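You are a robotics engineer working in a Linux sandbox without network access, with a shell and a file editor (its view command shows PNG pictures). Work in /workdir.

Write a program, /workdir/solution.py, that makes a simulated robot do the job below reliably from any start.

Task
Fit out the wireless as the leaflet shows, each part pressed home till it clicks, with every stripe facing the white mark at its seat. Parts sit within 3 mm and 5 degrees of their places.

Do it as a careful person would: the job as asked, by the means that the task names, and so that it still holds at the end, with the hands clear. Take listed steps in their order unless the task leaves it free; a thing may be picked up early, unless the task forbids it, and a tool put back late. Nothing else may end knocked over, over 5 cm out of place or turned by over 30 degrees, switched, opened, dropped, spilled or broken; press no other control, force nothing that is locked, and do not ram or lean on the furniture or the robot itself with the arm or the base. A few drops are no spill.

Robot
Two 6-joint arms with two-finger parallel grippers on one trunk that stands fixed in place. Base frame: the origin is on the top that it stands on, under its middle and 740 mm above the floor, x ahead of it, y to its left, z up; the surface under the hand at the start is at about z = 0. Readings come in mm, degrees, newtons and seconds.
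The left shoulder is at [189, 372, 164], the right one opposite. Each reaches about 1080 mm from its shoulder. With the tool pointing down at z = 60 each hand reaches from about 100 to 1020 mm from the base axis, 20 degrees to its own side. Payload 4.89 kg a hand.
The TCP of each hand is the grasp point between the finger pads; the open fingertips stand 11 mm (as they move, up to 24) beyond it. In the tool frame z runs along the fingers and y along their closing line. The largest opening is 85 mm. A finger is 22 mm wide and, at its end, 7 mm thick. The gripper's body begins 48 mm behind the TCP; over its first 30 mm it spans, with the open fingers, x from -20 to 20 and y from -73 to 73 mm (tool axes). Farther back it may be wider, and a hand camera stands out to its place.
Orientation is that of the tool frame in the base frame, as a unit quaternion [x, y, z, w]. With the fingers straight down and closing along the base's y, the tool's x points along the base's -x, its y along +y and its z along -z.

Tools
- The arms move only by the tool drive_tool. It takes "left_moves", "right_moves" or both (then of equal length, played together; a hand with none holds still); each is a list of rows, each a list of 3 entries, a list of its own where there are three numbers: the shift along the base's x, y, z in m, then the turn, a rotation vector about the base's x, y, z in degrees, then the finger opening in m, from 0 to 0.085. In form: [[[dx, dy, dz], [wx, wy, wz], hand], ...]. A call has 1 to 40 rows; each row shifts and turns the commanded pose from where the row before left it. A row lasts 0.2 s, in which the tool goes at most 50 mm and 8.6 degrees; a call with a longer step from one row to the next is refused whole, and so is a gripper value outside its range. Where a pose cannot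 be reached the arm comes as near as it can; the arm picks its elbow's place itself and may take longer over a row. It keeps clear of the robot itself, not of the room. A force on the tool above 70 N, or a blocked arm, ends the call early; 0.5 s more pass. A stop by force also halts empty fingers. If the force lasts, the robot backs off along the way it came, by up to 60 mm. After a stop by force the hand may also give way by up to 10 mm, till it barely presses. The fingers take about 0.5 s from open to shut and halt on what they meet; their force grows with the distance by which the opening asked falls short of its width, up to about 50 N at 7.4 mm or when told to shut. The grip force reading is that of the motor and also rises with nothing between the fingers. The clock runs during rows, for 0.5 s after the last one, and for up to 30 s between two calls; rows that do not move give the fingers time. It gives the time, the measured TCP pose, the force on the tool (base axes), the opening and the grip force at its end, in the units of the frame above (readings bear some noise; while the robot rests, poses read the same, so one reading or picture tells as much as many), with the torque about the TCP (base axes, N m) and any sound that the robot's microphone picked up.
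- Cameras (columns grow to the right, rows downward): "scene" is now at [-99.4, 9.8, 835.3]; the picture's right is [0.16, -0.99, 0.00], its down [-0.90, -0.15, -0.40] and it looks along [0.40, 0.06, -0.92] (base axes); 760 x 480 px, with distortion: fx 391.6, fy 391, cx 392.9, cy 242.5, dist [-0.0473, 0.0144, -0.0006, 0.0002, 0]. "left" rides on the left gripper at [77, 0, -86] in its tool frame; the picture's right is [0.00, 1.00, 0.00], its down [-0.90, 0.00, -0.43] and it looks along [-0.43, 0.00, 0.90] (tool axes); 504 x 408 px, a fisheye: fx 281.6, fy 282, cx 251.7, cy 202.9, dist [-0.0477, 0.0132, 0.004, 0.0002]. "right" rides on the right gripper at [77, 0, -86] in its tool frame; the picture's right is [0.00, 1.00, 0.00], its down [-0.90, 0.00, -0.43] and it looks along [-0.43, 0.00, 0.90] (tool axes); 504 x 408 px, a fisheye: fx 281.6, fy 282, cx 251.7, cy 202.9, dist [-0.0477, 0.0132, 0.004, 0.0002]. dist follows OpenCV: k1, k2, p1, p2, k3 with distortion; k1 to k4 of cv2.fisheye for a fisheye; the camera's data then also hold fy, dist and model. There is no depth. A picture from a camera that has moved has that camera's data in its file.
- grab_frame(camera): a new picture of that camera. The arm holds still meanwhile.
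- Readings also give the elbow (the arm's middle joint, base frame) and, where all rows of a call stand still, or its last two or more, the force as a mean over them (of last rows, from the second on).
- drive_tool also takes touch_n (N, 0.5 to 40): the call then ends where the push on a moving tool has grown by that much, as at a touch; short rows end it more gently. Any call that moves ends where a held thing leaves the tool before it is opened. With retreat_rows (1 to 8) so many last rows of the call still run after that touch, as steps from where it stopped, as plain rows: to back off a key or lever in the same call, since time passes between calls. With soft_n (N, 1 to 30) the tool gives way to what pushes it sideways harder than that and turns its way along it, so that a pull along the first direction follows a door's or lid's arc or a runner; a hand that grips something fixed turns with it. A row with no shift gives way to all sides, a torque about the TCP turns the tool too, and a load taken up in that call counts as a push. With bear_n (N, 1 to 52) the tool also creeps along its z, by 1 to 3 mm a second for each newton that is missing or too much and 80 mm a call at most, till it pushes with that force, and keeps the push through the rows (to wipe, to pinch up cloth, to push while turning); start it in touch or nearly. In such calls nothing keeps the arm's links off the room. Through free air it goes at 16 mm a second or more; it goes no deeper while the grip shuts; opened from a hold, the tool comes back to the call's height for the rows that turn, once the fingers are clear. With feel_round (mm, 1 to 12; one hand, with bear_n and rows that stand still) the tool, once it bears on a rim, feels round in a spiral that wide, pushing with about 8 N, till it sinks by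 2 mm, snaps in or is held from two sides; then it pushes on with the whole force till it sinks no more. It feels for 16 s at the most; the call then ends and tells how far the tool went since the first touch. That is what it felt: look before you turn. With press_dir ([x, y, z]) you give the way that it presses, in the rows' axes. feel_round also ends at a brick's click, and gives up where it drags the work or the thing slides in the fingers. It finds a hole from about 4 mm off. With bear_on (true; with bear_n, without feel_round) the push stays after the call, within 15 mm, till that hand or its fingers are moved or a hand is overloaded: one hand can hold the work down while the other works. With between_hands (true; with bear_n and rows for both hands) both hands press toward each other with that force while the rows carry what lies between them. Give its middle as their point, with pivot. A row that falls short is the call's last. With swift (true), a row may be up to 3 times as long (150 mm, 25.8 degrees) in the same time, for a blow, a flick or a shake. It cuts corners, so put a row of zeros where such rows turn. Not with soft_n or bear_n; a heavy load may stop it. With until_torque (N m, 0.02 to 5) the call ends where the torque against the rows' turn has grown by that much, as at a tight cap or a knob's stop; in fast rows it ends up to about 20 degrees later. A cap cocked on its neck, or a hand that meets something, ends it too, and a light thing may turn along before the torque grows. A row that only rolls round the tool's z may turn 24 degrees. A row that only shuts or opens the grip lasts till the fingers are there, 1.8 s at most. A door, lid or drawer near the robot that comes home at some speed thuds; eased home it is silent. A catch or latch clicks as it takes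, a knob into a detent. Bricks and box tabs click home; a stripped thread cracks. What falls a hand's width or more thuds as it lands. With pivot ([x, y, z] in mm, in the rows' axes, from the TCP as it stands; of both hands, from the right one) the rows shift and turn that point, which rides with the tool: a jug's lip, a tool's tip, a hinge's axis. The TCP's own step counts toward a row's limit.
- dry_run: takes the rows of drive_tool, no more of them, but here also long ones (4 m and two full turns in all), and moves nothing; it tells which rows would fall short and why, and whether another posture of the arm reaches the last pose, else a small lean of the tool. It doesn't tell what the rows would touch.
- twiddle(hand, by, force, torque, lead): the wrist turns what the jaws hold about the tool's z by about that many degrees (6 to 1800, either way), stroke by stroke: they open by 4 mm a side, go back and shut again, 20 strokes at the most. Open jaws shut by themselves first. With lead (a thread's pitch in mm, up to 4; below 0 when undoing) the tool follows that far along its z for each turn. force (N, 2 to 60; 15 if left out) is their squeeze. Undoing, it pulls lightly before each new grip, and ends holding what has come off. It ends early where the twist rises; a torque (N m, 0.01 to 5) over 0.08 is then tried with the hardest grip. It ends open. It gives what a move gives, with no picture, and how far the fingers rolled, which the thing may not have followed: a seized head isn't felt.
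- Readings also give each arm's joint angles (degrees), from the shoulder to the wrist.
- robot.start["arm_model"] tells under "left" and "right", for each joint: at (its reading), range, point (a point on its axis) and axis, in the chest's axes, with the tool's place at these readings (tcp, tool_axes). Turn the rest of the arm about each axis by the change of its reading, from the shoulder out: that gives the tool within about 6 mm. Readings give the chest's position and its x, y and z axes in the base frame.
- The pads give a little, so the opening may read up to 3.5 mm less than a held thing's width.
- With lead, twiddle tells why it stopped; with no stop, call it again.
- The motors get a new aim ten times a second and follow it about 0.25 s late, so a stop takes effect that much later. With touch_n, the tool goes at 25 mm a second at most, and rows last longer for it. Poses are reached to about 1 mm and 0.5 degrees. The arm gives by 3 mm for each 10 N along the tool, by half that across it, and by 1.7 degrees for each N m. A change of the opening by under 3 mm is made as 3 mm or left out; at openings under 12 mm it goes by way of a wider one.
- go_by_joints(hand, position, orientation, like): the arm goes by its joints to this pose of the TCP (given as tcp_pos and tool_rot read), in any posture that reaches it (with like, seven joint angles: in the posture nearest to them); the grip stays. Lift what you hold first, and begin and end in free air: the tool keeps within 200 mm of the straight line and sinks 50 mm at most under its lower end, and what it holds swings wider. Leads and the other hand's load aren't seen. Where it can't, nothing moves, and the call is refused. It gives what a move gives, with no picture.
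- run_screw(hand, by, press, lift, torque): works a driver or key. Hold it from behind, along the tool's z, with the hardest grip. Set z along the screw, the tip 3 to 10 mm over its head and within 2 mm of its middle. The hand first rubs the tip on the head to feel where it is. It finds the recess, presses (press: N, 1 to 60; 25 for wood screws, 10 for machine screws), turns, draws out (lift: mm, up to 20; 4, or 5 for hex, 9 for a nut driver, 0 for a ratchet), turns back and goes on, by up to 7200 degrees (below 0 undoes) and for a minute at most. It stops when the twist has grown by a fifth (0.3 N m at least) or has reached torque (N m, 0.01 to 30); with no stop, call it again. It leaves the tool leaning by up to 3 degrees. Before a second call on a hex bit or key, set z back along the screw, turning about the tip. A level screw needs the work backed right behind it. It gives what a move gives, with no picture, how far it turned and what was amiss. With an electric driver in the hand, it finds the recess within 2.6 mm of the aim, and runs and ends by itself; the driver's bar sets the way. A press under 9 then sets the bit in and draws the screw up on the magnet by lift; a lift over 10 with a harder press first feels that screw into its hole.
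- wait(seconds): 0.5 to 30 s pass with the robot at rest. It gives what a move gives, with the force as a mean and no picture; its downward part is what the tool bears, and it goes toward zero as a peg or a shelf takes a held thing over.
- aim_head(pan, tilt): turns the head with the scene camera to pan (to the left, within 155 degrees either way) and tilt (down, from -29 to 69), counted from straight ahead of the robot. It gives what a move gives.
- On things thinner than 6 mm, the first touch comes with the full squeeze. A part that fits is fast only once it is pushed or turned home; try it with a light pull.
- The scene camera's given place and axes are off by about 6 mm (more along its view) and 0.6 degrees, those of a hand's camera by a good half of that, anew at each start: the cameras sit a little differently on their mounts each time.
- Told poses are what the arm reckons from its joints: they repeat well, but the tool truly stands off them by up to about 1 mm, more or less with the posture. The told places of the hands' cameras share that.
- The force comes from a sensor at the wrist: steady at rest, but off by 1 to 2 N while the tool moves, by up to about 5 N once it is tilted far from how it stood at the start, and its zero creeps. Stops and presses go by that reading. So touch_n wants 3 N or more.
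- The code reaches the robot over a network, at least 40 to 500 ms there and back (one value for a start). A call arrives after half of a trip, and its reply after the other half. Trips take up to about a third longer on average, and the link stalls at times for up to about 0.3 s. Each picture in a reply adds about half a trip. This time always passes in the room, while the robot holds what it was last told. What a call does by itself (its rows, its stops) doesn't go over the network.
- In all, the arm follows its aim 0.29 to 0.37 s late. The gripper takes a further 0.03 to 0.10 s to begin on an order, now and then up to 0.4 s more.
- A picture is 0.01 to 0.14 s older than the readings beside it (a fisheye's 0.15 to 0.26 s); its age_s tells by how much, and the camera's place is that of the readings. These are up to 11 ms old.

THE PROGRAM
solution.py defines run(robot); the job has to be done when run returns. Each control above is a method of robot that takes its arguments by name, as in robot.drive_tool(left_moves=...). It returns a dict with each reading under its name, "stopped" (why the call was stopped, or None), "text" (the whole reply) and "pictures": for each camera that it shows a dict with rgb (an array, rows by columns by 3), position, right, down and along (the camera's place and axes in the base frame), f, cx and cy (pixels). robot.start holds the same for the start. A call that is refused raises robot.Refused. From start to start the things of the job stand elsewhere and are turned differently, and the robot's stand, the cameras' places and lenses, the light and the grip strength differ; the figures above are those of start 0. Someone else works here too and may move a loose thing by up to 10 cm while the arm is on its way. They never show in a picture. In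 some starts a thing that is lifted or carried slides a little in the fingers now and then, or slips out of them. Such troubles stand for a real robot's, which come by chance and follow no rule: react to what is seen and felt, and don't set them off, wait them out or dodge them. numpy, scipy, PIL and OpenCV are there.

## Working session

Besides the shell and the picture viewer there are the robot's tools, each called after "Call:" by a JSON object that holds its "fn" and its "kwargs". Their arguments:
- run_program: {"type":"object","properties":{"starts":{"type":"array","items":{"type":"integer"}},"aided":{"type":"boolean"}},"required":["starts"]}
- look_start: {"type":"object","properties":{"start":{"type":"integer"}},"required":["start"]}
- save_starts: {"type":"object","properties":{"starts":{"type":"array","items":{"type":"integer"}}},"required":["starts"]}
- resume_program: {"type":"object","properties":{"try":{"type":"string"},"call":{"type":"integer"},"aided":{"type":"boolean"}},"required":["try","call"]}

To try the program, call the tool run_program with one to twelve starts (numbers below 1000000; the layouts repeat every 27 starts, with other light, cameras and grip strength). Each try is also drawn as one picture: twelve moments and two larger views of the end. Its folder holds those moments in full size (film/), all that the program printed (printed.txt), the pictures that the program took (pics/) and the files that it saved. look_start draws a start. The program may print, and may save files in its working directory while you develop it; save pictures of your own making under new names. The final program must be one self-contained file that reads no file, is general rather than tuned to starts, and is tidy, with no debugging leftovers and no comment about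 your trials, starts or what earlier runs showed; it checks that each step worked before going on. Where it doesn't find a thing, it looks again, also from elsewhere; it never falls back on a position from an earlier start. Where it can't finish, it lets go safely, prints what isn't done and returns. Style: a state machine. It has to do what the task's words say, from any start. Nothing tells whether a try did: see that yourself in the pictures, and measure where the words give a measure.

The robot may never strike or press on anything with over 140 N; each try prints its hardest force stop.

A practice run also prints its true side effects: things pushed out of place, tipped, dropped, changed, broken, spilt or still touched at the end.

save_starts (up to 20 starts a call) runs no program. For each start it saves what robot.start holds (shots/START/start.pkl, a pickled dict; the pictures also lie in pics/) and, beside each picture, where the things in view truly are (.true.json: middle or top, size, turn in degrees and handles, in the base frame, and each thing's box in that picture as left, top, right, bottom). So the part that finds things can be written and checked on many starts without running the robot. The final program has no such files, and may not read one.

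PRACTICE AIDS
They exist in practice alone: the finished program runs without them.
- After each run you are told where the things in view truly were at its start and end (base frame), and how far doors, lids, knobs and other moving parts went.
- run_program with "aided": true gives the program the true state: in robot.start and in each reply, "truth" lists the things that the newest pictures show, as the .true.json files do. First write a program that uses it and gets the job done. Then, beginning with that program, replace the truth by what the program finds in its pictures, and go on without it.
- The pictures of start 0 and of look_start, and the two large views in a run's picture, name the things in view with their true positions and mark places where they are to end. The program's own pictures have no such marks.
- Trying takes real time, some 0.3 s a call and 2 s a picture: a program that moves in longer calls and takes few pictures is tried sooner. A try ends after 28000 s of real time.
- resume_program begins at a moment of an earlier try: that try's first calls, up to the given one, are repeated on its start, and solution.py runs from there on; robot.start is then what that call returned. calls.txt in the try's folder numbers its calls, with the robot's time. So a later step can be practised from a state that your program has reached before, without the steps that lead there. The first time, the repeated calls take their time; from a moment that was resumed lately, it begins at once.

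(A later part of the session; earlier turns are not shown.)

```bash
cd /workdir && cat src/e_motion.py
```

```text
# ---------------------------------------------------------------- moving

class Trouble(Exception):
    """A step did not work out."""


class Lost(Trouble):
    """A part is not where it was thought to be."""


class Shifted(Trouble):
    """A part does not sit in the hand as it was thought to."""


class NoWay(Trouble):
    """No free way leads to a pose; nothing has been run into."""


NO_BALLS = np.zeros((0, 4))
TRANSIT_GAP, ARMS_GAP = 25.0, 32.0
GIVE = 0.43  # mm that an arm gives for each newton of a downward push
HARDEST_PUSH = 52.0
CRAMPED = np.array([10, 10, 10, 10, 25, 6])  # degrees from the limits
SHOULDER_GAP = 6.0
PARKED = np.array([[j1, j2, j3, j2 + j3, 90.0, 0.0] for j1 in range(-80, 101, 20)
                   for j2 in (-25, -10, 5, 20) for j3 in (30, 50, 70, 90, 105) if 10 < j2 + j3 < 95])


class Arm:
    """What is known of one arm: its readings, the opening it was told and what it holds."""

    def __init__(self, hand, start):
        self.hand, self.other = hand, None
        self.read(start)
        self.opening, self.load = FULLY_OPEN, NO_BALLS
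        self.shunned = []  # postures to which no way was found
        self.caution = 0.0  # added to the margins once the arm has fallen short
        self.stop = JOINT_LOW[0]  # how far the first joint can swing outward once all parts are seated
        self.camera = Camera(start["pictures"][hand], self.pose)
        self.side = 1 if hand == "left" else -1

    def read(self, reply):
        self.pose = shift(reply[self.hand + "_tcp_pos"])
        self.pose[:3, :3] = Rotation.from_quat(reply[self.hand + "_tool_rot"]).as_matrix()
        self.q = np.delete(np.array(reply[self.hand + "_joint angles"], float), 2)
        self.width = float(np.clip(reply[self.hand + "_width"], 0, FULLY_OPEN))
        self.force = np.array(reply[self.hand + "_wrist_force"], float)
        self.torque = np.array(reply[self.hand + "_torque"], float)

    @property
    def roll(self):
        """How far the last joint is turned about the tool's z."""
        return -self.side * self.q[5]

    def tool_balls(self):
        return np.concatenate([hand_balls(self.width), self.load])

    def balls(self, q=None, tool=None):
        """The links and the hand with its load, as they stand or at each row of q."""
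        poses = self.pose if q is None else tool_poses(self.hand, q)
        tool = place_balls(poses, self.tool_balls() if tool is None else tool)
        return np.concatenate([link_balls(self.hand, self.q if q is None else q), tool], 1)

    def spare_room(self, balls, solids):
        """Room beyond the margins that the links need to all else, and the hand to the robot's body."""
        links, tool = balls[:, :ALL_LINKS], balls[:, ALL_LINKS:]
        own = column(self.hand)
        to_robot = np.min([ball_gap(tool, links[:, :NEAR_LINKS]) - 25,
                           ball_gap(links[:, FAR_LINKS + 3:], links[:, :NEAR_LINKS - 3]) - 25,
                           solid_gap(links[:, FAR_LINKS:], own) - 28, solid_gap(tool, own) - 21,
                           solid_gap(balls, column(self.other.hand) + MAST) - 22], 0)
        return np.min([to_robot - self.caution, solid_gap(links[:, 3:], solids) - 15,
                       solid_gap(links[:, 2:3], solids) - SHOULDER_GAP], 0)

    def find_stop(self, solids):
        """Notes how far outward the shoulder can swing before it meets one of the solids."""
        q = np.outer(np.arange(JOINT_LOW[0], 30), np.eye(6)[0])
        barred = solid_gap(link_balls(self.hand, q)[:, 2:3], solids) < SHOULDER_GAP + 2
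        self.stop = q[barred, 0].max(initial=JOINT_LOW[0])

    def travel_cost(self, q):
        """The length of the way to each posture, with extras for those near the joints' limits or past the stop."""
        cramped = np.maximum(CRAMPED - np.minimum(q - JOINT_LOW, JOINT_HIGH - q), 0).sum(-1)
        return np.linalg.norm((q - self.q) * JOINT_TRAVEL, axis=-1) + 25 * cramped + 2e4 * (q[..., 0] < self.stop)

    def reach(self, poses, back=0.0):
        """Joint angles for the poses; NaN unless the hand can also draw back from them by so much."""
        q = joint_angles(self.hand, poses)
        if back:
            q[~(np.abs(joint_angles(self.hand, poses @ shift(-Z * back)) - q).max(1) < 60)] = np.nan
        for posture in self.shunned:
            q[np.abs(q - posture)[:, :5].max(1) < 12] = np.nan
        return q

    def fits(self, q, solids, gap, tool=None):
        """Whether the arm has room at each posture, with this gap round its hand."""
        balls = self.balls(q, tool)
        roomy = (self.spare_room(balls, solids) > 0) & (solid_gap(balls[:, ALL_LINKS:], solids) > gap)
        return roomy & ~np.isnan(q[:, 0])


def in_order(costs, test, most=1500):
    """The indices that pass the test, the cheapest first; the test is given them in batches."""
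    order = np.argsort(costs)[:min(most, np.isfinite(costs).sum())]
    for first in range(0, len(order), 40):
        batch = order[first:first + 40]
        yield from batch[test(batch)]


def joint_line(a, b, step):
    count = max(1, int(np.ceil(np.linalg.norm((b - a) * JOINT_TRAVEL) / step)))
    return a + np.arange(1, count + 1)[:, None] / count * (b - a)


def pose_line(a, b, step=45.0):
    move, rotvec = difference(a, b)
    return between(a, b, max(1, int(np.ceil(max(np.linalg.norm(move) / step, np.linalg.norm(rotvec) / 8)))))


def as_rows(start, poses):
    """Steps (shift, turn) that lead through the poses, each as long as a row may be."""
    steps, last = [], start
    for pose, following in zip(poses, list(poses[1:]) + [None]):
        if following is not None:
            move, rotvec = difference(last, following)
            if np.linalg.norm(move) < 45 and np.linalg.norm(rotvec) < 8:
                continue
        for part in pose_line(last, pose):
            steps.append(difference(last, part))
            last = part
    return steps


class Body:
    """The two arms: reads them, plans their ways past the things on the bench, and drives them."""

    def __init__(self, robot, bench):
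        self.robot, self.bench = robot, bench
        self.left, self.right = self.arms = [Arm(hand, robot.start) for hand in HANDS]
        self.left.other, self.right.other = self.right, self.left
        self.rng = np.random.default_rng(0)
        self.stopped, self.heard = None, ""

    def run_rows(self, arm, steps, rest=2, **options):
        """Plays the steps, then rests. Returns whether they ran to their end."""
        steps = list(steps) + [(np.zeros(3), np.zeros(3))] * rest
        rows = [[(move / 1000).tolist(), rotvec.tolist(), arm.opening / 1000] for move, rotvec in steps]
        for first in range(0, len(rows), 40):
            reply = self.robot.drive_tool(**{arm.hand + "_moves": rows[first:first + 40]}, **options)
            for each in self.arms:
                each.read(reply)
            self.stopped = reply["stopped"]
            self.heard += str(reply.get("heard") or "")
            for each in self.arms:
                if len(each.load) and each.width < 8:
                    each.load = NO_BALLS
                    raise Trouble(f"a part slipped out of the {each.hand} hand")
            if self.stopped:
                return False
        return True

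    def clicked(self):
        return "snap" in self.heard or "click" in self.heard

    def follow(self, arm, poses, rest=2, **options):
        """Drives through the poses; anything that keeps the hand from the last is trouble."""
        if not self.run_rows(arm, as_rows(arm.pose, poses), rest, **options):
            raise Trouble(f"the {arm.hand} arm was stopped: {self.stopped}")
        move, rotvec = difference(arm.pose, poses[-1])
        if np.linalg.norm(move) > 8 or np.linalg.norm(rotvec) > 4:
            arm.caution = min(arm.caution + 8, 24)
            raise NoWay(f"the {arm.hand} arm fell short")

    def glide(self, arm, goal, rest=2, **options):
        self.follow(arm, pose_line(arm.pose, goal), rest, **options)

    def settle(self, arm, goal):
        """Takes out what is left of the way to a pose."""
        move, rotvec = difference(arm.pose, goal)
        if np.linalg.norm(move) > 0.4 or np.linalg.norm(rotvec) > 0.25:
            self.glide(arm, goal)

    def feel(self, arm, goal, force):
        """Goes slowly toward a pose. Returns whether a touch ended the way."""
        return not self.run_rows(arm, as_rows(arm.pose, pose_line(arm.pose, goal, 20)), touch_n=force)

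    def push_home(self, arm, free, most_way):
        """Pushes down harder and harder, yielding sideways, till a click. Free is the force read in free air.

        Returns whether it clicked; it gives up once the hand has sunk by most_way, or at the hardest push.
        """
        top = arm.pose[2, 3]
        while not self.clicked() and arm.force[2] - free[2] < HARDEST_PUSH and top - arm.pose[2, 3] < most_way:
            step = np.append(np.clip(0.05 * (arm.force - free)[:2], -0.4, 0.4), -2.0)
            if not self.run_rows(arm, [(step, np.zeros(3))] * 2, rest=1):
                break
            print('  push', round(arm.pose[2, 3] - top, 1), arm.force, self.heard)  # DEV
        self.ease_off(arm, free)
        return self.clicked()

    def ease_off(self, arm, free):
        """Raises the hand till it no longer pushes down."""
        self.run_rows(arm, [(Z * (GIVE * max(arm.force[2] - free[2], 0) + 0.4), np.zeros(3))], rest=2)

    def swivel(self, arm, axis, angle, step=4.0, **options):
        """Turns the hand about the upright through a point. Returns whether it got all the way."""
        turns = spins(np.linspace(0, angle, int(np.ceil(abs(angle) / step)) + 1))
        poses = shift(axis) @ turns @ shift(-axis) @ arm.pose
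        return self.run_rows(arm, [difference(a, b) for a, b in zip(poses, poses[1:])], **options)

    def roll(self, arm, angle):
        """Rolls the hand to this angle of its last joint."""
        by = angle - arm.roll
        count = int(np.ceil(abs(by) / 20))
        if count and not self.run_rows(arm, [(np.zeros(3), arm.pose[:3, 2] * by / count)] * count, 3):
            raise Trouble(f"the {arm.hand} hand was stopped: {self.stopped}")

    def set_opening(self, arm, opening):
        opening = float(np.clip(opening, 0, FULLY_OPEN))
        if abs(opening - arm.opening) > 0.5:
            arm.opening = opening
            self.run_rows(arm, [], rest=3)

    def look(self, arm):
        picture = self.robot.grab_frame(camera=arm.hand)["pictures"][arm.hand]
        return View(arm.camera, picture, np.concatenate([each.balls(tool=hand_balls(each.width))[0] for each in self.arms]))

    def route(self, arm, goal, mind_other):
        """Joint angles along a free way to the goal's, or None. The margins are less only near a tight end."""
        solids, tool, other = self.bench.solids(), arm.tool_balls(), arm.other.balls()

        def gaps(q):
            balls = arm.balls(q, tool)
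            return np.stack([arm.spare_room(balls, solids), solid_gap(balls[:, ALL_LINKS:], solids),
                             ball_gap(balls, other) if mind_other else np.full(len(q), 60.0)], 1)

        ends = np.array([arm.q, goal])
        at_ends, margins = gaps(ends) - 2, [0.0, TRANSIT_GAP, ARMS_GAP + arm.caution]
        for widening in (0.08, 0.0):
            def free(q):
                away = np.linalg.norm((q[:, None] - ends) * JOINT_TRAVEL, axis=2, keepdims=True)
                return np.all(gaps(q) >= np.minimum(margins, (at_ends + widening * away).min(1)), 1)

            way = self.find_way(arm, goal, free)
            if way is not None:
                return way
        return None

    def find_way(self, arm, goal, free):
        """The straight way by the joints, or else the shortest detour, whose postures are all free; or None."""
        direct = joint_line(arm.q, goal, 30)
        if free(direct).all():
            return direct
        nodes = self.waypoints(arm, goal)
        nodes = np.concatenate([[arm.q, goal], nodes[free(nodes)]])
        lengths = np.linalg.norm((nodes[:, None] - nodes) * JOINT_TRAVEL, axis=2) + 60
        lengths[0, 1] = lengths[1, 0] = np.inf
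        passed = set()
        for _ in range(120):
            before = dijkstra(lengths, indices=1, return_predecessors=True)[1]
            if before[0] < 0:
                break
            chain = [0]
            while chain[-1] != 1:
                chain.append(before[chain[-1]])
            for a, b in zip(chain, chain[1:]):
                if (a, b) not in passed:
                    if not free(joint_line(nodes[a], nodes[b], 30)).all():
                        lengths[a, b] = lengths[b, a] = np.inf
                        break
                    passed.add((a, b))
            else:
                return np.concatenate([joint_line(nodes[a], nodes[b], 30) for a, b in zip(chain, chain[1:])])
        return None

    def waypoints(self, arm, goal):
        """Postures that a detour may pass: the ends and the way between them, raised and scattered."""
        shares = np.concatenate([[0, 0, 0, 1, 1, 1], self.rng.uniform(0, 1, 60)])[:, None]
        q = arm.q + shares * (goal - arm.q)
        q[6:] += self.rng.normal(0, 1, (60, 6)) * [12, 8, 8, 10, 8, 15]
        poses = tool_poses(arm.hand, q)
        poses[:, 2, 3] += np.concatenate([[50, 120, 220] * 2, self.rng.uniform(0, 220, 60)])
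        q = joint_angles(arm.hand, poses)
        return q[~np.isnan(q[:, 0])]

    def go_along(self, arm, way, last, rest):
        fine = np.concatenate([joint_line(a, b, 8) for a, b in zip([arm.q, *way], way)])
        poses = tool_poses(arm.hand, fine)
        poses[-1] = poses[-1] if last is None else last
        self.follow(arm, poses, rest)

    def make_way(self, arm, balls):
        """Parks the arm clear of the balls (n x k x 4), unless it is clear of them already."""
        balls = balls[::max(1, len(balls) // 12)][None, :, :].reshape(1, -1, 4)
        if ball_gap(arm.balls(), balls, 80.0)[0] >= 48 + arm.other.caution:
            return
        parked = PARKED.copy()
        parked[:, 5] = arm.q[5]
        parked = parked[arm.fits(parked, self.bench.solids(), TRANSIT_GAP)]
        places = arm.balls(parked)
        gap = np.minimum(ball_gap(places, balls, 80.0), ball_gap(places, arm.other.balls(), 80.0))
        cost = np.where(gap > ARMS_GAP, arm.travel_cost(parked) - 30 * gap, np.inf)
        for best in np.argsort(cost)[:3]:
            way = self.route(arm, parked[best], True) if np.isfinite(cost[best]) else None
            if way is not None:
                return self.go_along(arm, way, None, 1)

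    def travel(self, arm, goal, rest=2, keep_other=False, then=None):
        """Goes to a pose by a free way. The other arm makes way, also for the poses in then, unless it is kept."""
        q = joint_angles(arm.hand, goal)[0]
        way = None if np.isnan(q[0]) else self.route(arm, q, keep_other)
        if way is not None and not keep_other:
            swept = arm.balls(way)
            later = [] if then is None else [arm.balls(joint_angles(arm.hand, then))]
            self.make_way(arm.other, np.concatenate([swept[::-1]] + later))
            gaps = ball_gap(swept, arm.other.balls())
            if gaps.min() < ARMS_GAP + arm.caution:
                way = self.route(arm, q, True) if gaps[-1] > TRANSIT_GAP else None
        if way is None:
            arm.shunned += [] if keep_other else [q]
            raise NoWay(f"no free way for the {arm.hand} arm")
        self.go_along(arm, way, goal, rest)

    def travel_to_any(self, goals, **options):
        """Goes to the first of the goals (arm, pose) to which there is a way, and returns that arm."""
        for arm, pose in itertools.islice(goals, 6):
            try:
                self.travel(arm, pose, **options)
                return arm
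            except NoWay:
                continue
        raise NoWay("no place to go to can be reached")

    def viewpoints(self, arms, target, distances, sights, costs=0.0, clear_of=None):
        """Arms and poses that show the target along one of the sights, the handiest first.

        The costs go with the sights. With clear_of, hand and sight keep clear of those balls.
        """
        yaws, solids = np.arange(0, 360, 24), self.bench.solids()
        costs = np.tile(np.repeat(np.broadcast_to(costs, len(sights)), len(yaws)), len(distances))

        def options(arm):
            poses = arm.camera.aims(target, distances, sights, yaws)
            q, eyes = arm.reach(poses), (poses @ arm.camera.mount)[:, :3, 3]

            def test(batch):
                balls, out = arm.balls(q[batch]), eyes[batch] - target
                sight = beads(target + 45 * unit(out), target + 0.7 * out, 6, 14)
                good = arm.fits(q[batch], solids, TRANSIT_GAP - 5) & (ball_gap(sight, balls[:, :ALL_LINKS]) > 10)
                good &= solid_gap(sight, column("left") + column("right") + MAST + self.bench.tall_things()) > 0
                if clear_of is not None:
                    good &= (ball_gap(balls, clear_of[None]) > ARMS_GAP + arm.caution) & (ball_gap(sight, clear_of[None]) > 0)
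                return good

            total = arm.travel_cost(q) + costs
            return ((total[i], arm.hand, i, arm, poses[i]) for i in in_order(total, test))

        return (option[-2:] for option in heapq.merge(*map(options, arms)))
```

```bash
cd /workdir && cat src/h_parts.py src/i_bench.py
```

```text
# ---------------------------------------------------------------- the parts

BASE_RADIUS, BASE_LOW, BASE_HIGH, STRIPE_RADIUS = 15.0, 14.0, 34.0, 16.0
BASE = [(0, 4), (3, 4), (3, 10.5), (BASE_LOW, 10.5), (BASE_LOW, BASE_RADIUS), (BASE_HIGH, BASE_RADIUS)]
BASE_RIMS = [(BASE_LOW, BASE_RADIUS, -1), (BASE_HIGH, BASE_RADIUS, 0)]


@dataclass(eq=False)
class Kind:
    """A kind of part. Its frame stands at its foot, with z to its top and the stripe toward -y."""
    name: str
    colour: str
    outline: list  # height and radius, from the foot up
    rims: list  # height, radius and the way that the face beside it looks (0 for a change of colour)
    hold: float  # height of the TCP when it is held from above
    lean: float = 90.0  # of its axis above the level, as it rests on the bench
    striped: bool = True
    bore: float = 0.0  # radius of the opening in its foot

    def __post_init__(self):
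        self.heights, self.radii = np.array(self.outline, float).T
        self.length, self.radius = self.heights[-1], self.radii.max()
        self.plugs, self.lies = self.outline[:len(BASE)] == BASE, self.lean < 45
        self.crown = self.heights[self.radii > 4.5][-1]  # where its body ends, below any cap

    def radius_at(self, height):
        return np.interp(height, self.heights + 1e-6 * np.arange(len(self.heights)), self.radii, 0, 0)

    def width_at(self, low, high):
        """Its greatest width between two heights."""
        return 2 * self.radius_at(np.linspace(low, high, 16)).max()

    def resting(self, x, y, yaw, slope=0.0):
        """Its pose on the bench, with its middle over x, y and its top (or its x) toward yaw and raised by slope."""
        if not self.lies:
            return upright([x, y, 0], yaw)
        lean = np.radians(self.lean + slope)
        axis = heading(yaw) * np.cos(lean) + Z * np.sin(lean)
        rise = np.max(self.radii * np.cos(lean) - (self.heights - self.length / 2) * np.sin(lean))
        return frame([x, y, rise], axis, Z) @ shift(-Z * self.length / 2)

    def middle(self, pose):
        return transform(pose, Z * self.length / 2)

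    def end_for_end(self, pose):
        return pose @ shift(Z * self.length) @ turn(X * 180)

    @cached_property
    def slabs(self):
        """Cylinders (low, high, radius) that hold it."""
        cuts = [0.0]
        for height in np.arange(1.0, self.length):
            if np.ptp(self.radius_at(np.arange(cuts[-1] + 0.5, height + 1))) > 3 and height - cuts[-1] > 3:
                cuts.append(height)
        cuts.append(self.length)
        return [(low, high, self.width_at(low + 0.5, high - 0.5) / 2) for low, high in zip(cuts, cuts[1:])]

    def solids(self, pose):
        return [cylinder(pose, *slab) for slab in self.slabs]

    def balls(self, pose):
        """Balls that fill it."""
        heights = np.linspace(min(12, self.length / 2), max(self.length - 12, self.length / 2), 6)
        radii = [self.width_at(height - 8, height + 8) / 2 + 1 for height in heights]
        return np.column_stack([transform(pose, heights[:, None] * Z), radii])

    @cached_property
    def fillings(self):
        """Points well inside it, with the colours that they show in; clear glass has none."""
        def inside(low, high):
            heights = np.linspace(low, high, 4)
            return np.concatenate([np.insert(ring(0.65 * self.radius_at(z), 5), [2, 2], [z, 0], 1) for z in heights])

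        base = [(inside(BASE_LOW + 4, BASE_HIGH - 6), "black")] * self.plugs
        return base + [(inside(BASE_HIGH + 8 if self.plugs else 4, self.crown - 6), self.colour)] * (self is not CLEAR)

    def cover(self, low, high, inset=2.5):
        """Points within its side view between two heights, counted from its middle."""
        points = patch((low + inset, high - inset), (-24, 24), 3)
        return points[np.abs(points[:, 1]) < self.radius_at(points[:, 0]) - inset] - [self.length / 2, 0]

    def flanks(self, low, high, beyond=5.0):
        heights = np.arange(low, high, 4)
        radii = self.radius_at(heights) + beyond
        return np.concatenate([np.stack([heights, side * radii], 1) for side in (-1, 1)]) - [self.length / 2, 0]

    @cached_property
    def pattern(self):
        """How it looks on a map."""
        if not self.lies:
            inside = np.concatenate([ring(share * self.radius, 12) for share in (0.3, 0.5, 0.8)])
            around = np.concatenate([ring(self.radius + 5), ring(self.radius + 12)])
            mark = patch((0, 0), (-4, -13), 1.5) if self.striped else inside
            return [(inside, self.colour, 0.8 if self.striped else 0.5), (mark, DARK + " gold grey", 0.5),
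                    (around, self.colour, -0.8)]
        low, half = BASE_HIGH if self.plugs else 0.0, self.length / 2
        around = np.concatenate([self.flanks(low + 2, self.crown), patch((self.crown + 5 - half,) * 2, (-10, 10))])
        if not self.plugs:
            around = np.concatenate([around, patch((-5 - half,) * 2, (-16, 16))])
            return [(self.cover(0, self.crown), self.colour, 1.0), (around, self.colour + " black", -0.6)]
        return [(self.cover(low, self.crown), self.colour, 0.6), (around, self.colour, -0.4),
                (self.cover(BASE_LOW, BASE_HIGH), "black", 0.4), (self.flanks(BASE_LOW, BASE_HIGH), "black", -0.15)]

    def edges(self, eye):
        """Points on the edges that an eye (in its frame) sees, and the way along the edge at each."""
        away, side = np.hypot(eye[0], eye[1]), bearing(eye)
        heights = np.arange(BASE_LOW + 2 if self.plugs else 2, self.crown - 1, 2.5)
        radii = self.radius_at(heights)
        slopes = self.radius_at(heights + 0.5) - self.radius_at(heights - 0.5)
        cosines = (radii + slopes * (eye[2] - heights)) / away
        keep = (np.abs(cosines) < 0.9) & (np.abs(slopes) < 1.2)
        points, ways = [], []
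        for sign in (-1, 1) if self.lies else ():
            out = heading(side + sign * np.degrees(np.arccos(cosines[keep])))
            points.append(out * radii[keep, None] + Z * heights[keep, None])
            ways.append(out * slopes[keep, None] + Z)
        for height, radius, facing in self.rims:
            out = heading(side + np.arange(0, 360, 10))
            near = (out @ eye - radius) / away
            seen = (near > 0) != (facing * (eye[2] - height) > 0)
            out = out[seen & ((np.abs(near) > 0.35) | (not self.lies))]
            points.append(out * radius + Z * height)
            ways.append(np.cross(Z, out))
        if self.bore and eye[2] < -0.2 * away:
            out = heading(np.arange(0, 360, 10.0))
            points.append(out * self.bore)
            ways.append(np.cross(Z, out))
        return np.concatenate(points), np.concatenate(ways)


def valve(name, colour, bulb, cap, hold, lean):
    top = bulb[-1][0]
    return Kind(name, colour, BASE + bulb + [(top, 3.3), (top + 7, 3.3)] * cap, BASE_RIMS, hold, lean)


def coil(name, colour):
    return Kind(name, colour, BASE + [(34, 14.2), (62, 14.2), (66, 13.5)], BASE_RIMS + [(66, 13.5, 1)], 67, -3)


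RED = valve("red valve", "red", [(34, 14.7), (74, 14.7), (79, 13.2), (82, 10.3), (84, 5)], True, 80, -1)
GOLD = valve("gold valve", "gold", [(34, 14.7), (82, 14.7), (87, 13.2), (90, 10.3), (92, 5)], True, 88, -1)
GREY = valve("grey valve", PALE, [(34, 14.6), (66, 18.2), (73, 18.3), (78, 16.8), (84, 12.3), (87, 11.7),
                                  (96, 11.5), (98, 9), (99, 5)], True, 83, 3)
BLUE = valve("blue valve", "blue", [(34, 14.3), (66, 17.7), (76, 18.1), (80, 17), (86, 12), (89, 11.3),
                                    (99, 11.2), (102, 7)], False, 84, 3)
CLEAR = valve("clear valve", PALE, [(34, 14.3), (72, 19.3), (85, 19.6), (89, 18), (95, 13), (98, 12),
                                    (109, 11.8), (112, 7)], False, 92, 5)
GREEN, ORANGE = coil("green coil", "green"), coil("orange coil", "orange")
CAN = Kind("can", PALE, [(0, 22), (73, 22), (75, 21)], [(0, 22, -1), (0, 22, 0), (74.5, 21.5, 1), (74.5, 21.5, 0)],
           75, 0, striped=False, bore=20.0)
SKIRT = 3.0
DIAL = Kind("dial", "cream", [(0, 24), (SKIRT, 24), (SKIRT, 14.6), (21, 14.6)],
            [(0, 24, -1), (SKIRT, 24, 1), (21, 14.6, 1)], 29)
KNOB = Kind("knob", "brown", [(0, 13), (18, 13)], [(0, 13, -1), (18, 13, 1)], 28, striped=False)

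RESTING_SLACK = {True: (1.2, 6, 6, 8, 2), False: (5, 5, 0.2, 0.2, 0.2)}  # for lying and for standing parts


def fit_outline(kind, sightings, guess, slack, reach=3.0):
    """Fits the part's edges to views, each given with the pose of the frame that the part is fixed in.

    The slack is how far the guess may be off along its axes and about its x and y. Returns the pose in that
    frame and the share of the edge points that found an edge.
    """
    pivot = shift(Z * kind.length / 2)
    pose, moved, share = guess, np.zeros(5), 0.0
    offsets = np.linspace(-3, 3, 25)
    for blur in reach * np.geomspace(1, 0.01, 16):
        rows, targets, weights, hits = [], [], [], []
        for view, holder in sightings:
            place = holder @ pose
            points, ways = kind.edges(transform(inverse(place), view.eye))
            world = transform(place, points)
            pixels = view.project(world)
            distance = np.linalg.norm(world - view.eye, axis=1)
            clear = view.camera.sees(pixels, 6) & (lookup(view.blocked, pixels, cv2.INTER_NEAREST) > distance + 20)
            if clear.sum() < 8:
                continue
            points, ways, world, pixels = points[clear], ways[clear], world[clear], pixels[clear]
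            normals = unit(view.project(transform(place, points + 0.1 * ways)) - pixels)[:, ::-1] * [1, -1]
            pulls = np.stack([np.sum((view.project(world + axis) - pixels) * normals, 1) for axis in place[:3, :3].T], 1)
            twists = np.cross(points - pivot[:3, 3], pulls)[:, :2] * np.pi / 180
            spread = max(1.1, blur * view.camera.focal[0] / distance.mean())
            along = pixels[:, None] + normals[:, None] * (offsets * spread)[:, None]
            step = lookup(view.colours, along + 0.75 * normals[:, None]) - lookup(view.colours, along - 0.75 * normals[:, None])
            strength = np.sum(step ** 2, 2)
            votes = (strength / (1 + strength / 2500)) ** 1.5 * np.exp(-offsets ** 2 / 2) + 1e-3
            rows.append(np.concatenate([pulls, twists], 1))
            targets.append(votes @ offsets * spread / votes.sum(1) * 1.4)
            middle = strength[:, 9:16].max(1)
            weights.append(middle / (middle + 120) / spread ** 2)
            hits.append((middle > 60) & (middle > 0.7 * strength[:, 4:21].max(1)))
        if not rows:
            return guess, 0.0
        rows, targets, weights = np.concatenate(rows), np.concatenate(targets), np.concatenate(weights)
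        prior = 4 / np.square(slack)
        change = np.linalg.solve(rows.T * weights @ rows + np.diag(prior), rows.T * weights @ targets - prior * moved)
        moved += change
        pose = pose @ pivot @ shift(change[:3]) @ turn([*change[3:], 0]) @ inverse(pivot)
        share = np.concatenate(hits).mean()
    return pose, share


def colour_fits(kind, sightings, poses):
    """For each of the poses, the share of the part's inside that shows in its colours."""
    fits, counts = np.zeros((2, len(poses)))
    for view, holder in sightings:
        for points, colours in kind.fillings:
            points = place_balls(holder @ poses, points)[..., :3]
            pixels = view.project(points)
            shown = view.shows(points, pixels)
            fits += np.sum(lookup(view.layer(colours), pixels) * shown, 1)
            counts += shown.sum(1)
    return fits / np.maximum(counts, 12)


def best_fit(kind, sightings, guesses, slack, tries=10):
    """How plainly the sightings show the part near the best of the guesses, and its pose; the first is favoured."""
    guesses, fits = np.array(guesses), []
    others = guesses[1:][np.argsort(-colour_fits(kind, sightings, guesses)[1:])]
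    for guess in [guesses[0], *others[:tries]]:
        pose, share = fit_outline(kind, sightings, guess, slack, reach=4.0)
        colour = colour_fits(kind, sightings, pose[None])[0] if kind.plugs else share
        fits.append((0.7 * share + 0.3 * colour - 0.03 * bool(fits), pose))
    return max(fits, key=lambda fit: fit[0])


def fit_resting(kind, views, guess):
    """The pose of a part on the bench, from a guess that may be some way off along its axis."""
    sightings = [(view, np.eye(4)) for view in views]
    fits = [fit_outline(kind, sightings, guess @ shift(Z * along), RESTING_SLACK[kind.lies])
            for along in ((0, -6, 6) if kind.lies else (0,))]
    return max(fits, key=lambda fit: fit[1])


def mouth_darkness(view, pose):
    """How much darker than the wood a can's foot end looks."""
    disc = np.column_stack([np.concatenate([ring(8, 8), ring(14, 12)]), np.zeros(20)])
    return -np.median(lookup(view.tones, view.project(transform(pose, disc)))[:, 0])


def shows_anode(view, pose):
    """Whether a pale valve is darker along its middle than at its flanks, as only the clear one is."""
    middle = transform(pose, np.arange(56, 78, 2.0)[:, None] * Z)
    side = unit(np.cross(view.eye - pose[:3, 3], pose[:3, 2]))
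    core, flanks = (np.median(lookup(view.tones, view.project(middle + np.multiply.outer(offsets, side)[:, None]))[..., 0])
                    for offsets in ([-2, 0, 2], [-13, -10, 10, 13]))
    return core - flanks < -0.07


def shade_round(view, pose, angles):
    """The brightness of a base at these angles round its axis."""
    points = heading(angles) * STRIPE_RADIUS + np.arange(17.0, 31.5, 1.5)[:, None, None] * Z
    return np.median(lookup(view.grey, view.project(transform(pose, points))), 0)


def stripe_in(shades):
    """The index at which a stripe stands out most from shades taken a degree apart, and by how much it does."""
    core, flank = np.convolve(shades, np.ones(11) / 11, "same"), np.convolve(shades, np.ones(5) / 5, "same")
    contrast = core[15:-15] - np.maximum(flank[2:-28], flank[28:-2])
    best = 15 + contrast.argmax()
    near = np.arange(best - 13, best + 14)
    weights = np.clip(shades[near] - core[best] + 0.7 * contrast.max(), 0, 0.5 * abs(contrast.max())) + 1e-9
    return near @ weights / weights.sum(), contrast.max()


def dial_turned(view, pose):
    """The dial's pose, turned so that its -y lies along the black stripe; and how plainly that shows."""
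    stripe = np.array([[0, -r, 21.3] for r in np.arange(1.5, 13.0)] + [[0, -r, 4.0] for r in np.arange(17, 23.0)])

    def contrast(yaws, offsets, inside, outside):
        across = np.add.outer(offsets, [-outside, -inside, inside, outside])
        local = stripe + across[..., None, None] * X
        points = transform(pose, np.einsum("aij,bcdj->abcdi", spins(yaws)[:, :3, :3], local))
        a, b, c, d = np.moveaxis(lookup(view.grey, view.project(points)), 2, 0)
        return np.sqrt(np.maximum(a - b, 0) * np.maximum(d - c, 0)).mean(2).max(1)

    yaws = np.arange(0, 360, 4.0)
    plain = contrast(yaws, np.array([-1.0, 0, 1]), 0.8, 3.2)
    yaws = yaws[plain.argmax()] + np.arange(-14, 14.1, 0.5)
    fine = contrast(yaws, np.arange(-2, 2.1, 0.1), 1.1, 2.1)
    best = np.average(yaws, weights=np.maximum(fine - 0.9 * fine.max(), 1e-9))
    return pose @ turn(Z * best), plain.max()


# ---------------------------------------------------------------- the bench

WHOLE_BENCH = (-45, 790, -900, 900)
WORLD = np.eye(4)


def rack(count):
    """A rack with so many holes; its frame stands at one of the middle ones."""
    holes = (np.arange(count) - 1) * 60.0
    inside, rims, spare = (np.concatenate([ring(radius, 6, (x, 0)) for x in xs]) for radius, xs in
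                           ((6, holes), (15, holes), (4, [holes[0] - 60, holes[-1] + 60])))
    top = border(count * 30 - 8, 20) + [holes.mean(), 0]
    return Fixture([(inside, DARK, 1.0), (rims, DARK, -0.8), (spare, DARK, -0.2), (top, "rack", 0.2), (top, WOODEN, 0.1)],
                   22.0, np.arange(0, 180, 4.0), lambda pose: [box(pose, [holes.mean(), 0, 11], [count * 60 - 5, 50, 22])])


def leaflet_solids(pose):
    board = pose @ shift([0, -96, 0]) @ turn(X * -27)
    return [box(board, [0, 48, 150], [424, 100, 300]), box(pose, [0, 0, 0], [424, 196, 12])]


@dataclass(eq=False)
class Fixture:
    """A thing on the bench that is to be left alone."""
    pattern: list
    height: float  # at which it is mapped
    yaws: np.ndarray
    solids: callable


LEAFLET = Fixture([(patch((-200, 200), (-90, -50), 13), PALE + " black", 0.3),
                   (patch((-205, 205), (-93, -93), 10), PALE, 0.5), (patch((-205, 205), (-108, -102), 6), PALE, -0.5),
                   (np.concatenate([patch((x, x), (-92, -72)) for x in (-204, 204)]), PALE, 0.3),
                   (np.concatenate([patch((x, x), (-92, -72)) for x in (-222, 222)]), WOODEN, 0.3)],
                  2.0, np.arange(-130, -49, 4.0), leaflet_solids)
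COFFER = Fixture([(patch((-62, 62), (-37, 37), 12), "red brown", 1.0), (border(80, 55), "red", -0.6)],
                 55.0, np.arange(0, 180, 10.0), lambda pose: [box(pose, [0, 0, 35], [160, 110, 70])])
RACKS = [rack(4), rack(3)]
FIXTURES = [[LEAFLET], [COFFER], RACKS]


def case_solids(pose):
    return ([box(pose, [0, 0, PLATE / 2], [318, 188, PLATE])]
            + [cylinder(pose @ shift([x, y, 0]), PLATE, SOCKET_TOP, 19) for x, y in SOCKETS]
            + [cylinder(pose @ shift([x, y, 0]), PLATE, 66, 5) for x, y in SHAFTS])


@dataclass(eq=False)
class Part:
    kind: Kind
    pose: np.ndarray = None  # where it was last seen to rest; None while it is held or lost
    score: float = 0.0  # how plainly it was seen there
    seat: np.ndarray = None  # its pose in the case's frame, once it is seated
    mouth_known: bool = False  # whether the foot of a can's pose is surely its open end

    @property
    def middle(self):
        return self.kind.middle(self.pose)

    def distance(self, point):
        return 150.0 if self.pose is None else np.linalg.norm(self.middle - point)

    def seen_at(self, pose, score):
        self.mouth_known &= self.distance(self.kind.middle(pose)) < 25
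        turned = self.mouth_known and pose[:3, 2] @ self.pose[:3, 2] < 0
        self.pose, self.score = self.kind.end_for_end(pose) if turned else pose, score


class Bench:
    """What is known of the bench and the things on it."""

    def __init__(self):
        self.right, self.left, self.back = -540.0, 540.0, 680.0
        self.unexplored = [box(WORLD, [670, 0, 135], [400, 3000, 270]), box(WORLD, [0, 0, 0], [3000, 3000, 140])]
        self.case, self.fixtures, self.parts, self.beyond = None, {}, [], []

    def make_room_for(self, balls):
        """Widens the room so that it holds these balls, which are known to stand free."""
        low, high = bounds(balls)
        self.right, self.left = min(self.right, low[1] - 16), max(self.left, high[1] + 16)
        self.back = max(self.back, high[0] + 16)

    def tall_things(self):
        """The boxes that may hide a part."""
        case = [] if self.case is None else case_solids(self.case)[:1]
        return case + [thing.solids(pose)[0] for thing, pose in self.fixtures.items() if thing not in RACKS]

    def things(self, but=()):
        solids = [] if self.case is None else case_solids(self.case)
        for thing, pose in self.fixtures.items():
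            solids += thing.solids(pose)
        for part in self.parts:
            pose = part.pose if part.seat is None else self.case @ part.seat
            if pose is not None and part not in but:
                solids += part.kind.solids(pose)
        return solids

    def walls(self):
        size = [4000, 4000, 4000]
        return [box(WORLD, centre, size) for centre in ([0, 0, -2000], [0, self.right - 2000, 0],
                                                        [0, self.left + 2000, 0], [self.back + 2000, 0, 0])]

    def solids(self, but=()):
        return self.walls() + self.unexplored + self.things(but)

    def find_edges(self, chart):
        """Widens the room to the sides as far as the chart shows the wooden top."""
        front = (chart.cells[0, :, 0] > 150) & (chart.cells[0, :, 0] < 520)
        seen = chart.seen[:, front].sum(1)
        wooden = chart.layer("wood rack")[:, front].sum(1) / np.maximum(seen, 1)
        gain = np.cumsum(np.where(seen > 10, wooden - 0.45, -0.2))
        ys = chart.cells[:, 0, 1]
        right, left = ys[np.argmin(np.where(ys < 0, gain, np.inf))], ys[np.argmax(np.where(ys > 0, gain, -np.inf))]
        self.right, self.left = min(self.right, right + 10), max(self.left, left - 10)
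        self.beyond = [box(WORLD, [0, y, 0], [4000, 2000, 1000]) for y in (right - 985, left + 985)]

    def find_fixtures(self, views, things):
        """Finds the things in their order; of the racks, which look alike, the plainer one first."""
        self.fixtures = {}
        for alike in things:
            chart = Map(views, alike[0].height, WHOLE_BENCH, 4, self.tall_things())
            if alike == [LEAFLET]:
                self.find_edges(chart)
            for _ in alike:
                chart.erase([] if alike == [LEAFLET] else self.things() + self.beyond, 1.0)
                found = {thing: chart.best(thing.pattern, 8 if thing in RACKS else 12, thing.yaws)
                         for thing in alike if thing not in self.fixtures}
                thing, (score, (x, y, yaw)) = max(found.items(), key=lambda each: each[1][0])
                if score > 0.5:
                    self.fixtures[thing] = upright([x, y, 0], yaw)

    def find_parts(self, views, area, wanted, blank=()):
        """Sets the poses of those of the wanted parts that the views show, the plainest first, and returns them."""
        chart = Map(views, 18.0, area, 2.5, self.tall_things())
        chart.erase(self.things(but=wanted) + column("left") + column("right") + MAST + self.beyond + list(blank))
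        wanted, found = list(wanted), []

        def look_for(kind):
            hints = [part.pose for part in wanted if part.kind is kind and part.pose is not None]
            return search(kind, chart, views, hints)

        best = {kind: look_for(kind) for kind in {part.kind for part in wanted}}
        while wanted:
            kind = max(best, key=lambda kind: best[kind][0] * (1.0 if kind.lies else 0.6))
            score, pose = best.pop(kind)
            part = min((part for part in wanted if part.kind is kind), key=lambda part: part.distance(kind.middle(pose)))
            wanted.remove(part)
            if score > (0.7 if part.distance(kind.middle(pose)) < 25 or part.pose is None else 0.95):
                part.seen_at(pose, score)
                found.append(part)
                chart.erase([cylinder(pose, 0, kind.length, kind.radius)], 3.0)
            for other in {part.kind for part in wanted}:
                if other is kind or np.linalg.norm(other.middle(best[other][1]) - kind.middle(pose)) < 75:
                    best[other] = look_for(other)
        return found

    def loose_parts(self):
        return [part for part in self.parts if part.seat is None]

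    def find_parts_near(self, view, point, reach=150.0, blank=()):
        wanted = [part for part in self.loose_parts() if part.distance(point) <= reach]
        wanted = [part for part in wanted if part.pose is None or part.distance(point) < 5 or view.shows(part.middle)]
        area = (point[0] - reach, point[0] + reach, point[1] - reach, point[1] + reach)
        return self.find_parts([view], area, wanted, blank)


def search(kind, chart, views, hints):
    """The best score for this kind of part, by its colours and its outline, and the pose that has it.

    The hints are poses at which such a part was seen before.
    """
    def judge(guess, trust, colour_score=None):
        near = best_views(views, transform(guess, [0 * Z, Z * kind.length]), 2)
        pose, share = fit_resting(kind, near, guess)
        if colour_score is None:
            place = [*kind.middle(pose)[:2], bearing(pose[:3, 2 if kind.lies else 0])]
            colour_score = chart.scores(kind.pattern, np.array([place]))[0]
        score = colour_score + trust * share * (colour_score > 0.15)
        if kind in (GREY, CLEAR) and shows_anode(near[0], pose) != (kind is CLEAR):
            score -= 0.5
        if kind is KNOB:
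            score -= 1 - share  # a rack's hole has its colour, but not its outline
        if kind is DIAL:
            pose, contrast = dial_turned(near[0], pose)
            score += min(contrast, 0.4) - 0.15
        return score, pose

    score, place = chart.best(kind.pattern, 7, np.arange(0, 360, 12.0) if kind.lies or kind.striped else np.array([0, 15.0]))
    plainest = judge(kind.resting(*place), 0.5, score) if score > 0.3 else (score, kind.resting(*place))
    return max([plainest] + [judge(hint, 0.8) for hint in hints], key=lambda each: each[0])


def best_views(views, points, count):
    """The views that show the points best: from near by and from above."""
    def flaw(view):
        sight = view.eye - points.mean(0)
        return np.linalg.norm(sight) + 4 * angle_between(sight, Z) + 1000 * np.mean(~view.shows(points))

    return sorted(views, key=flaw)[:count]
```

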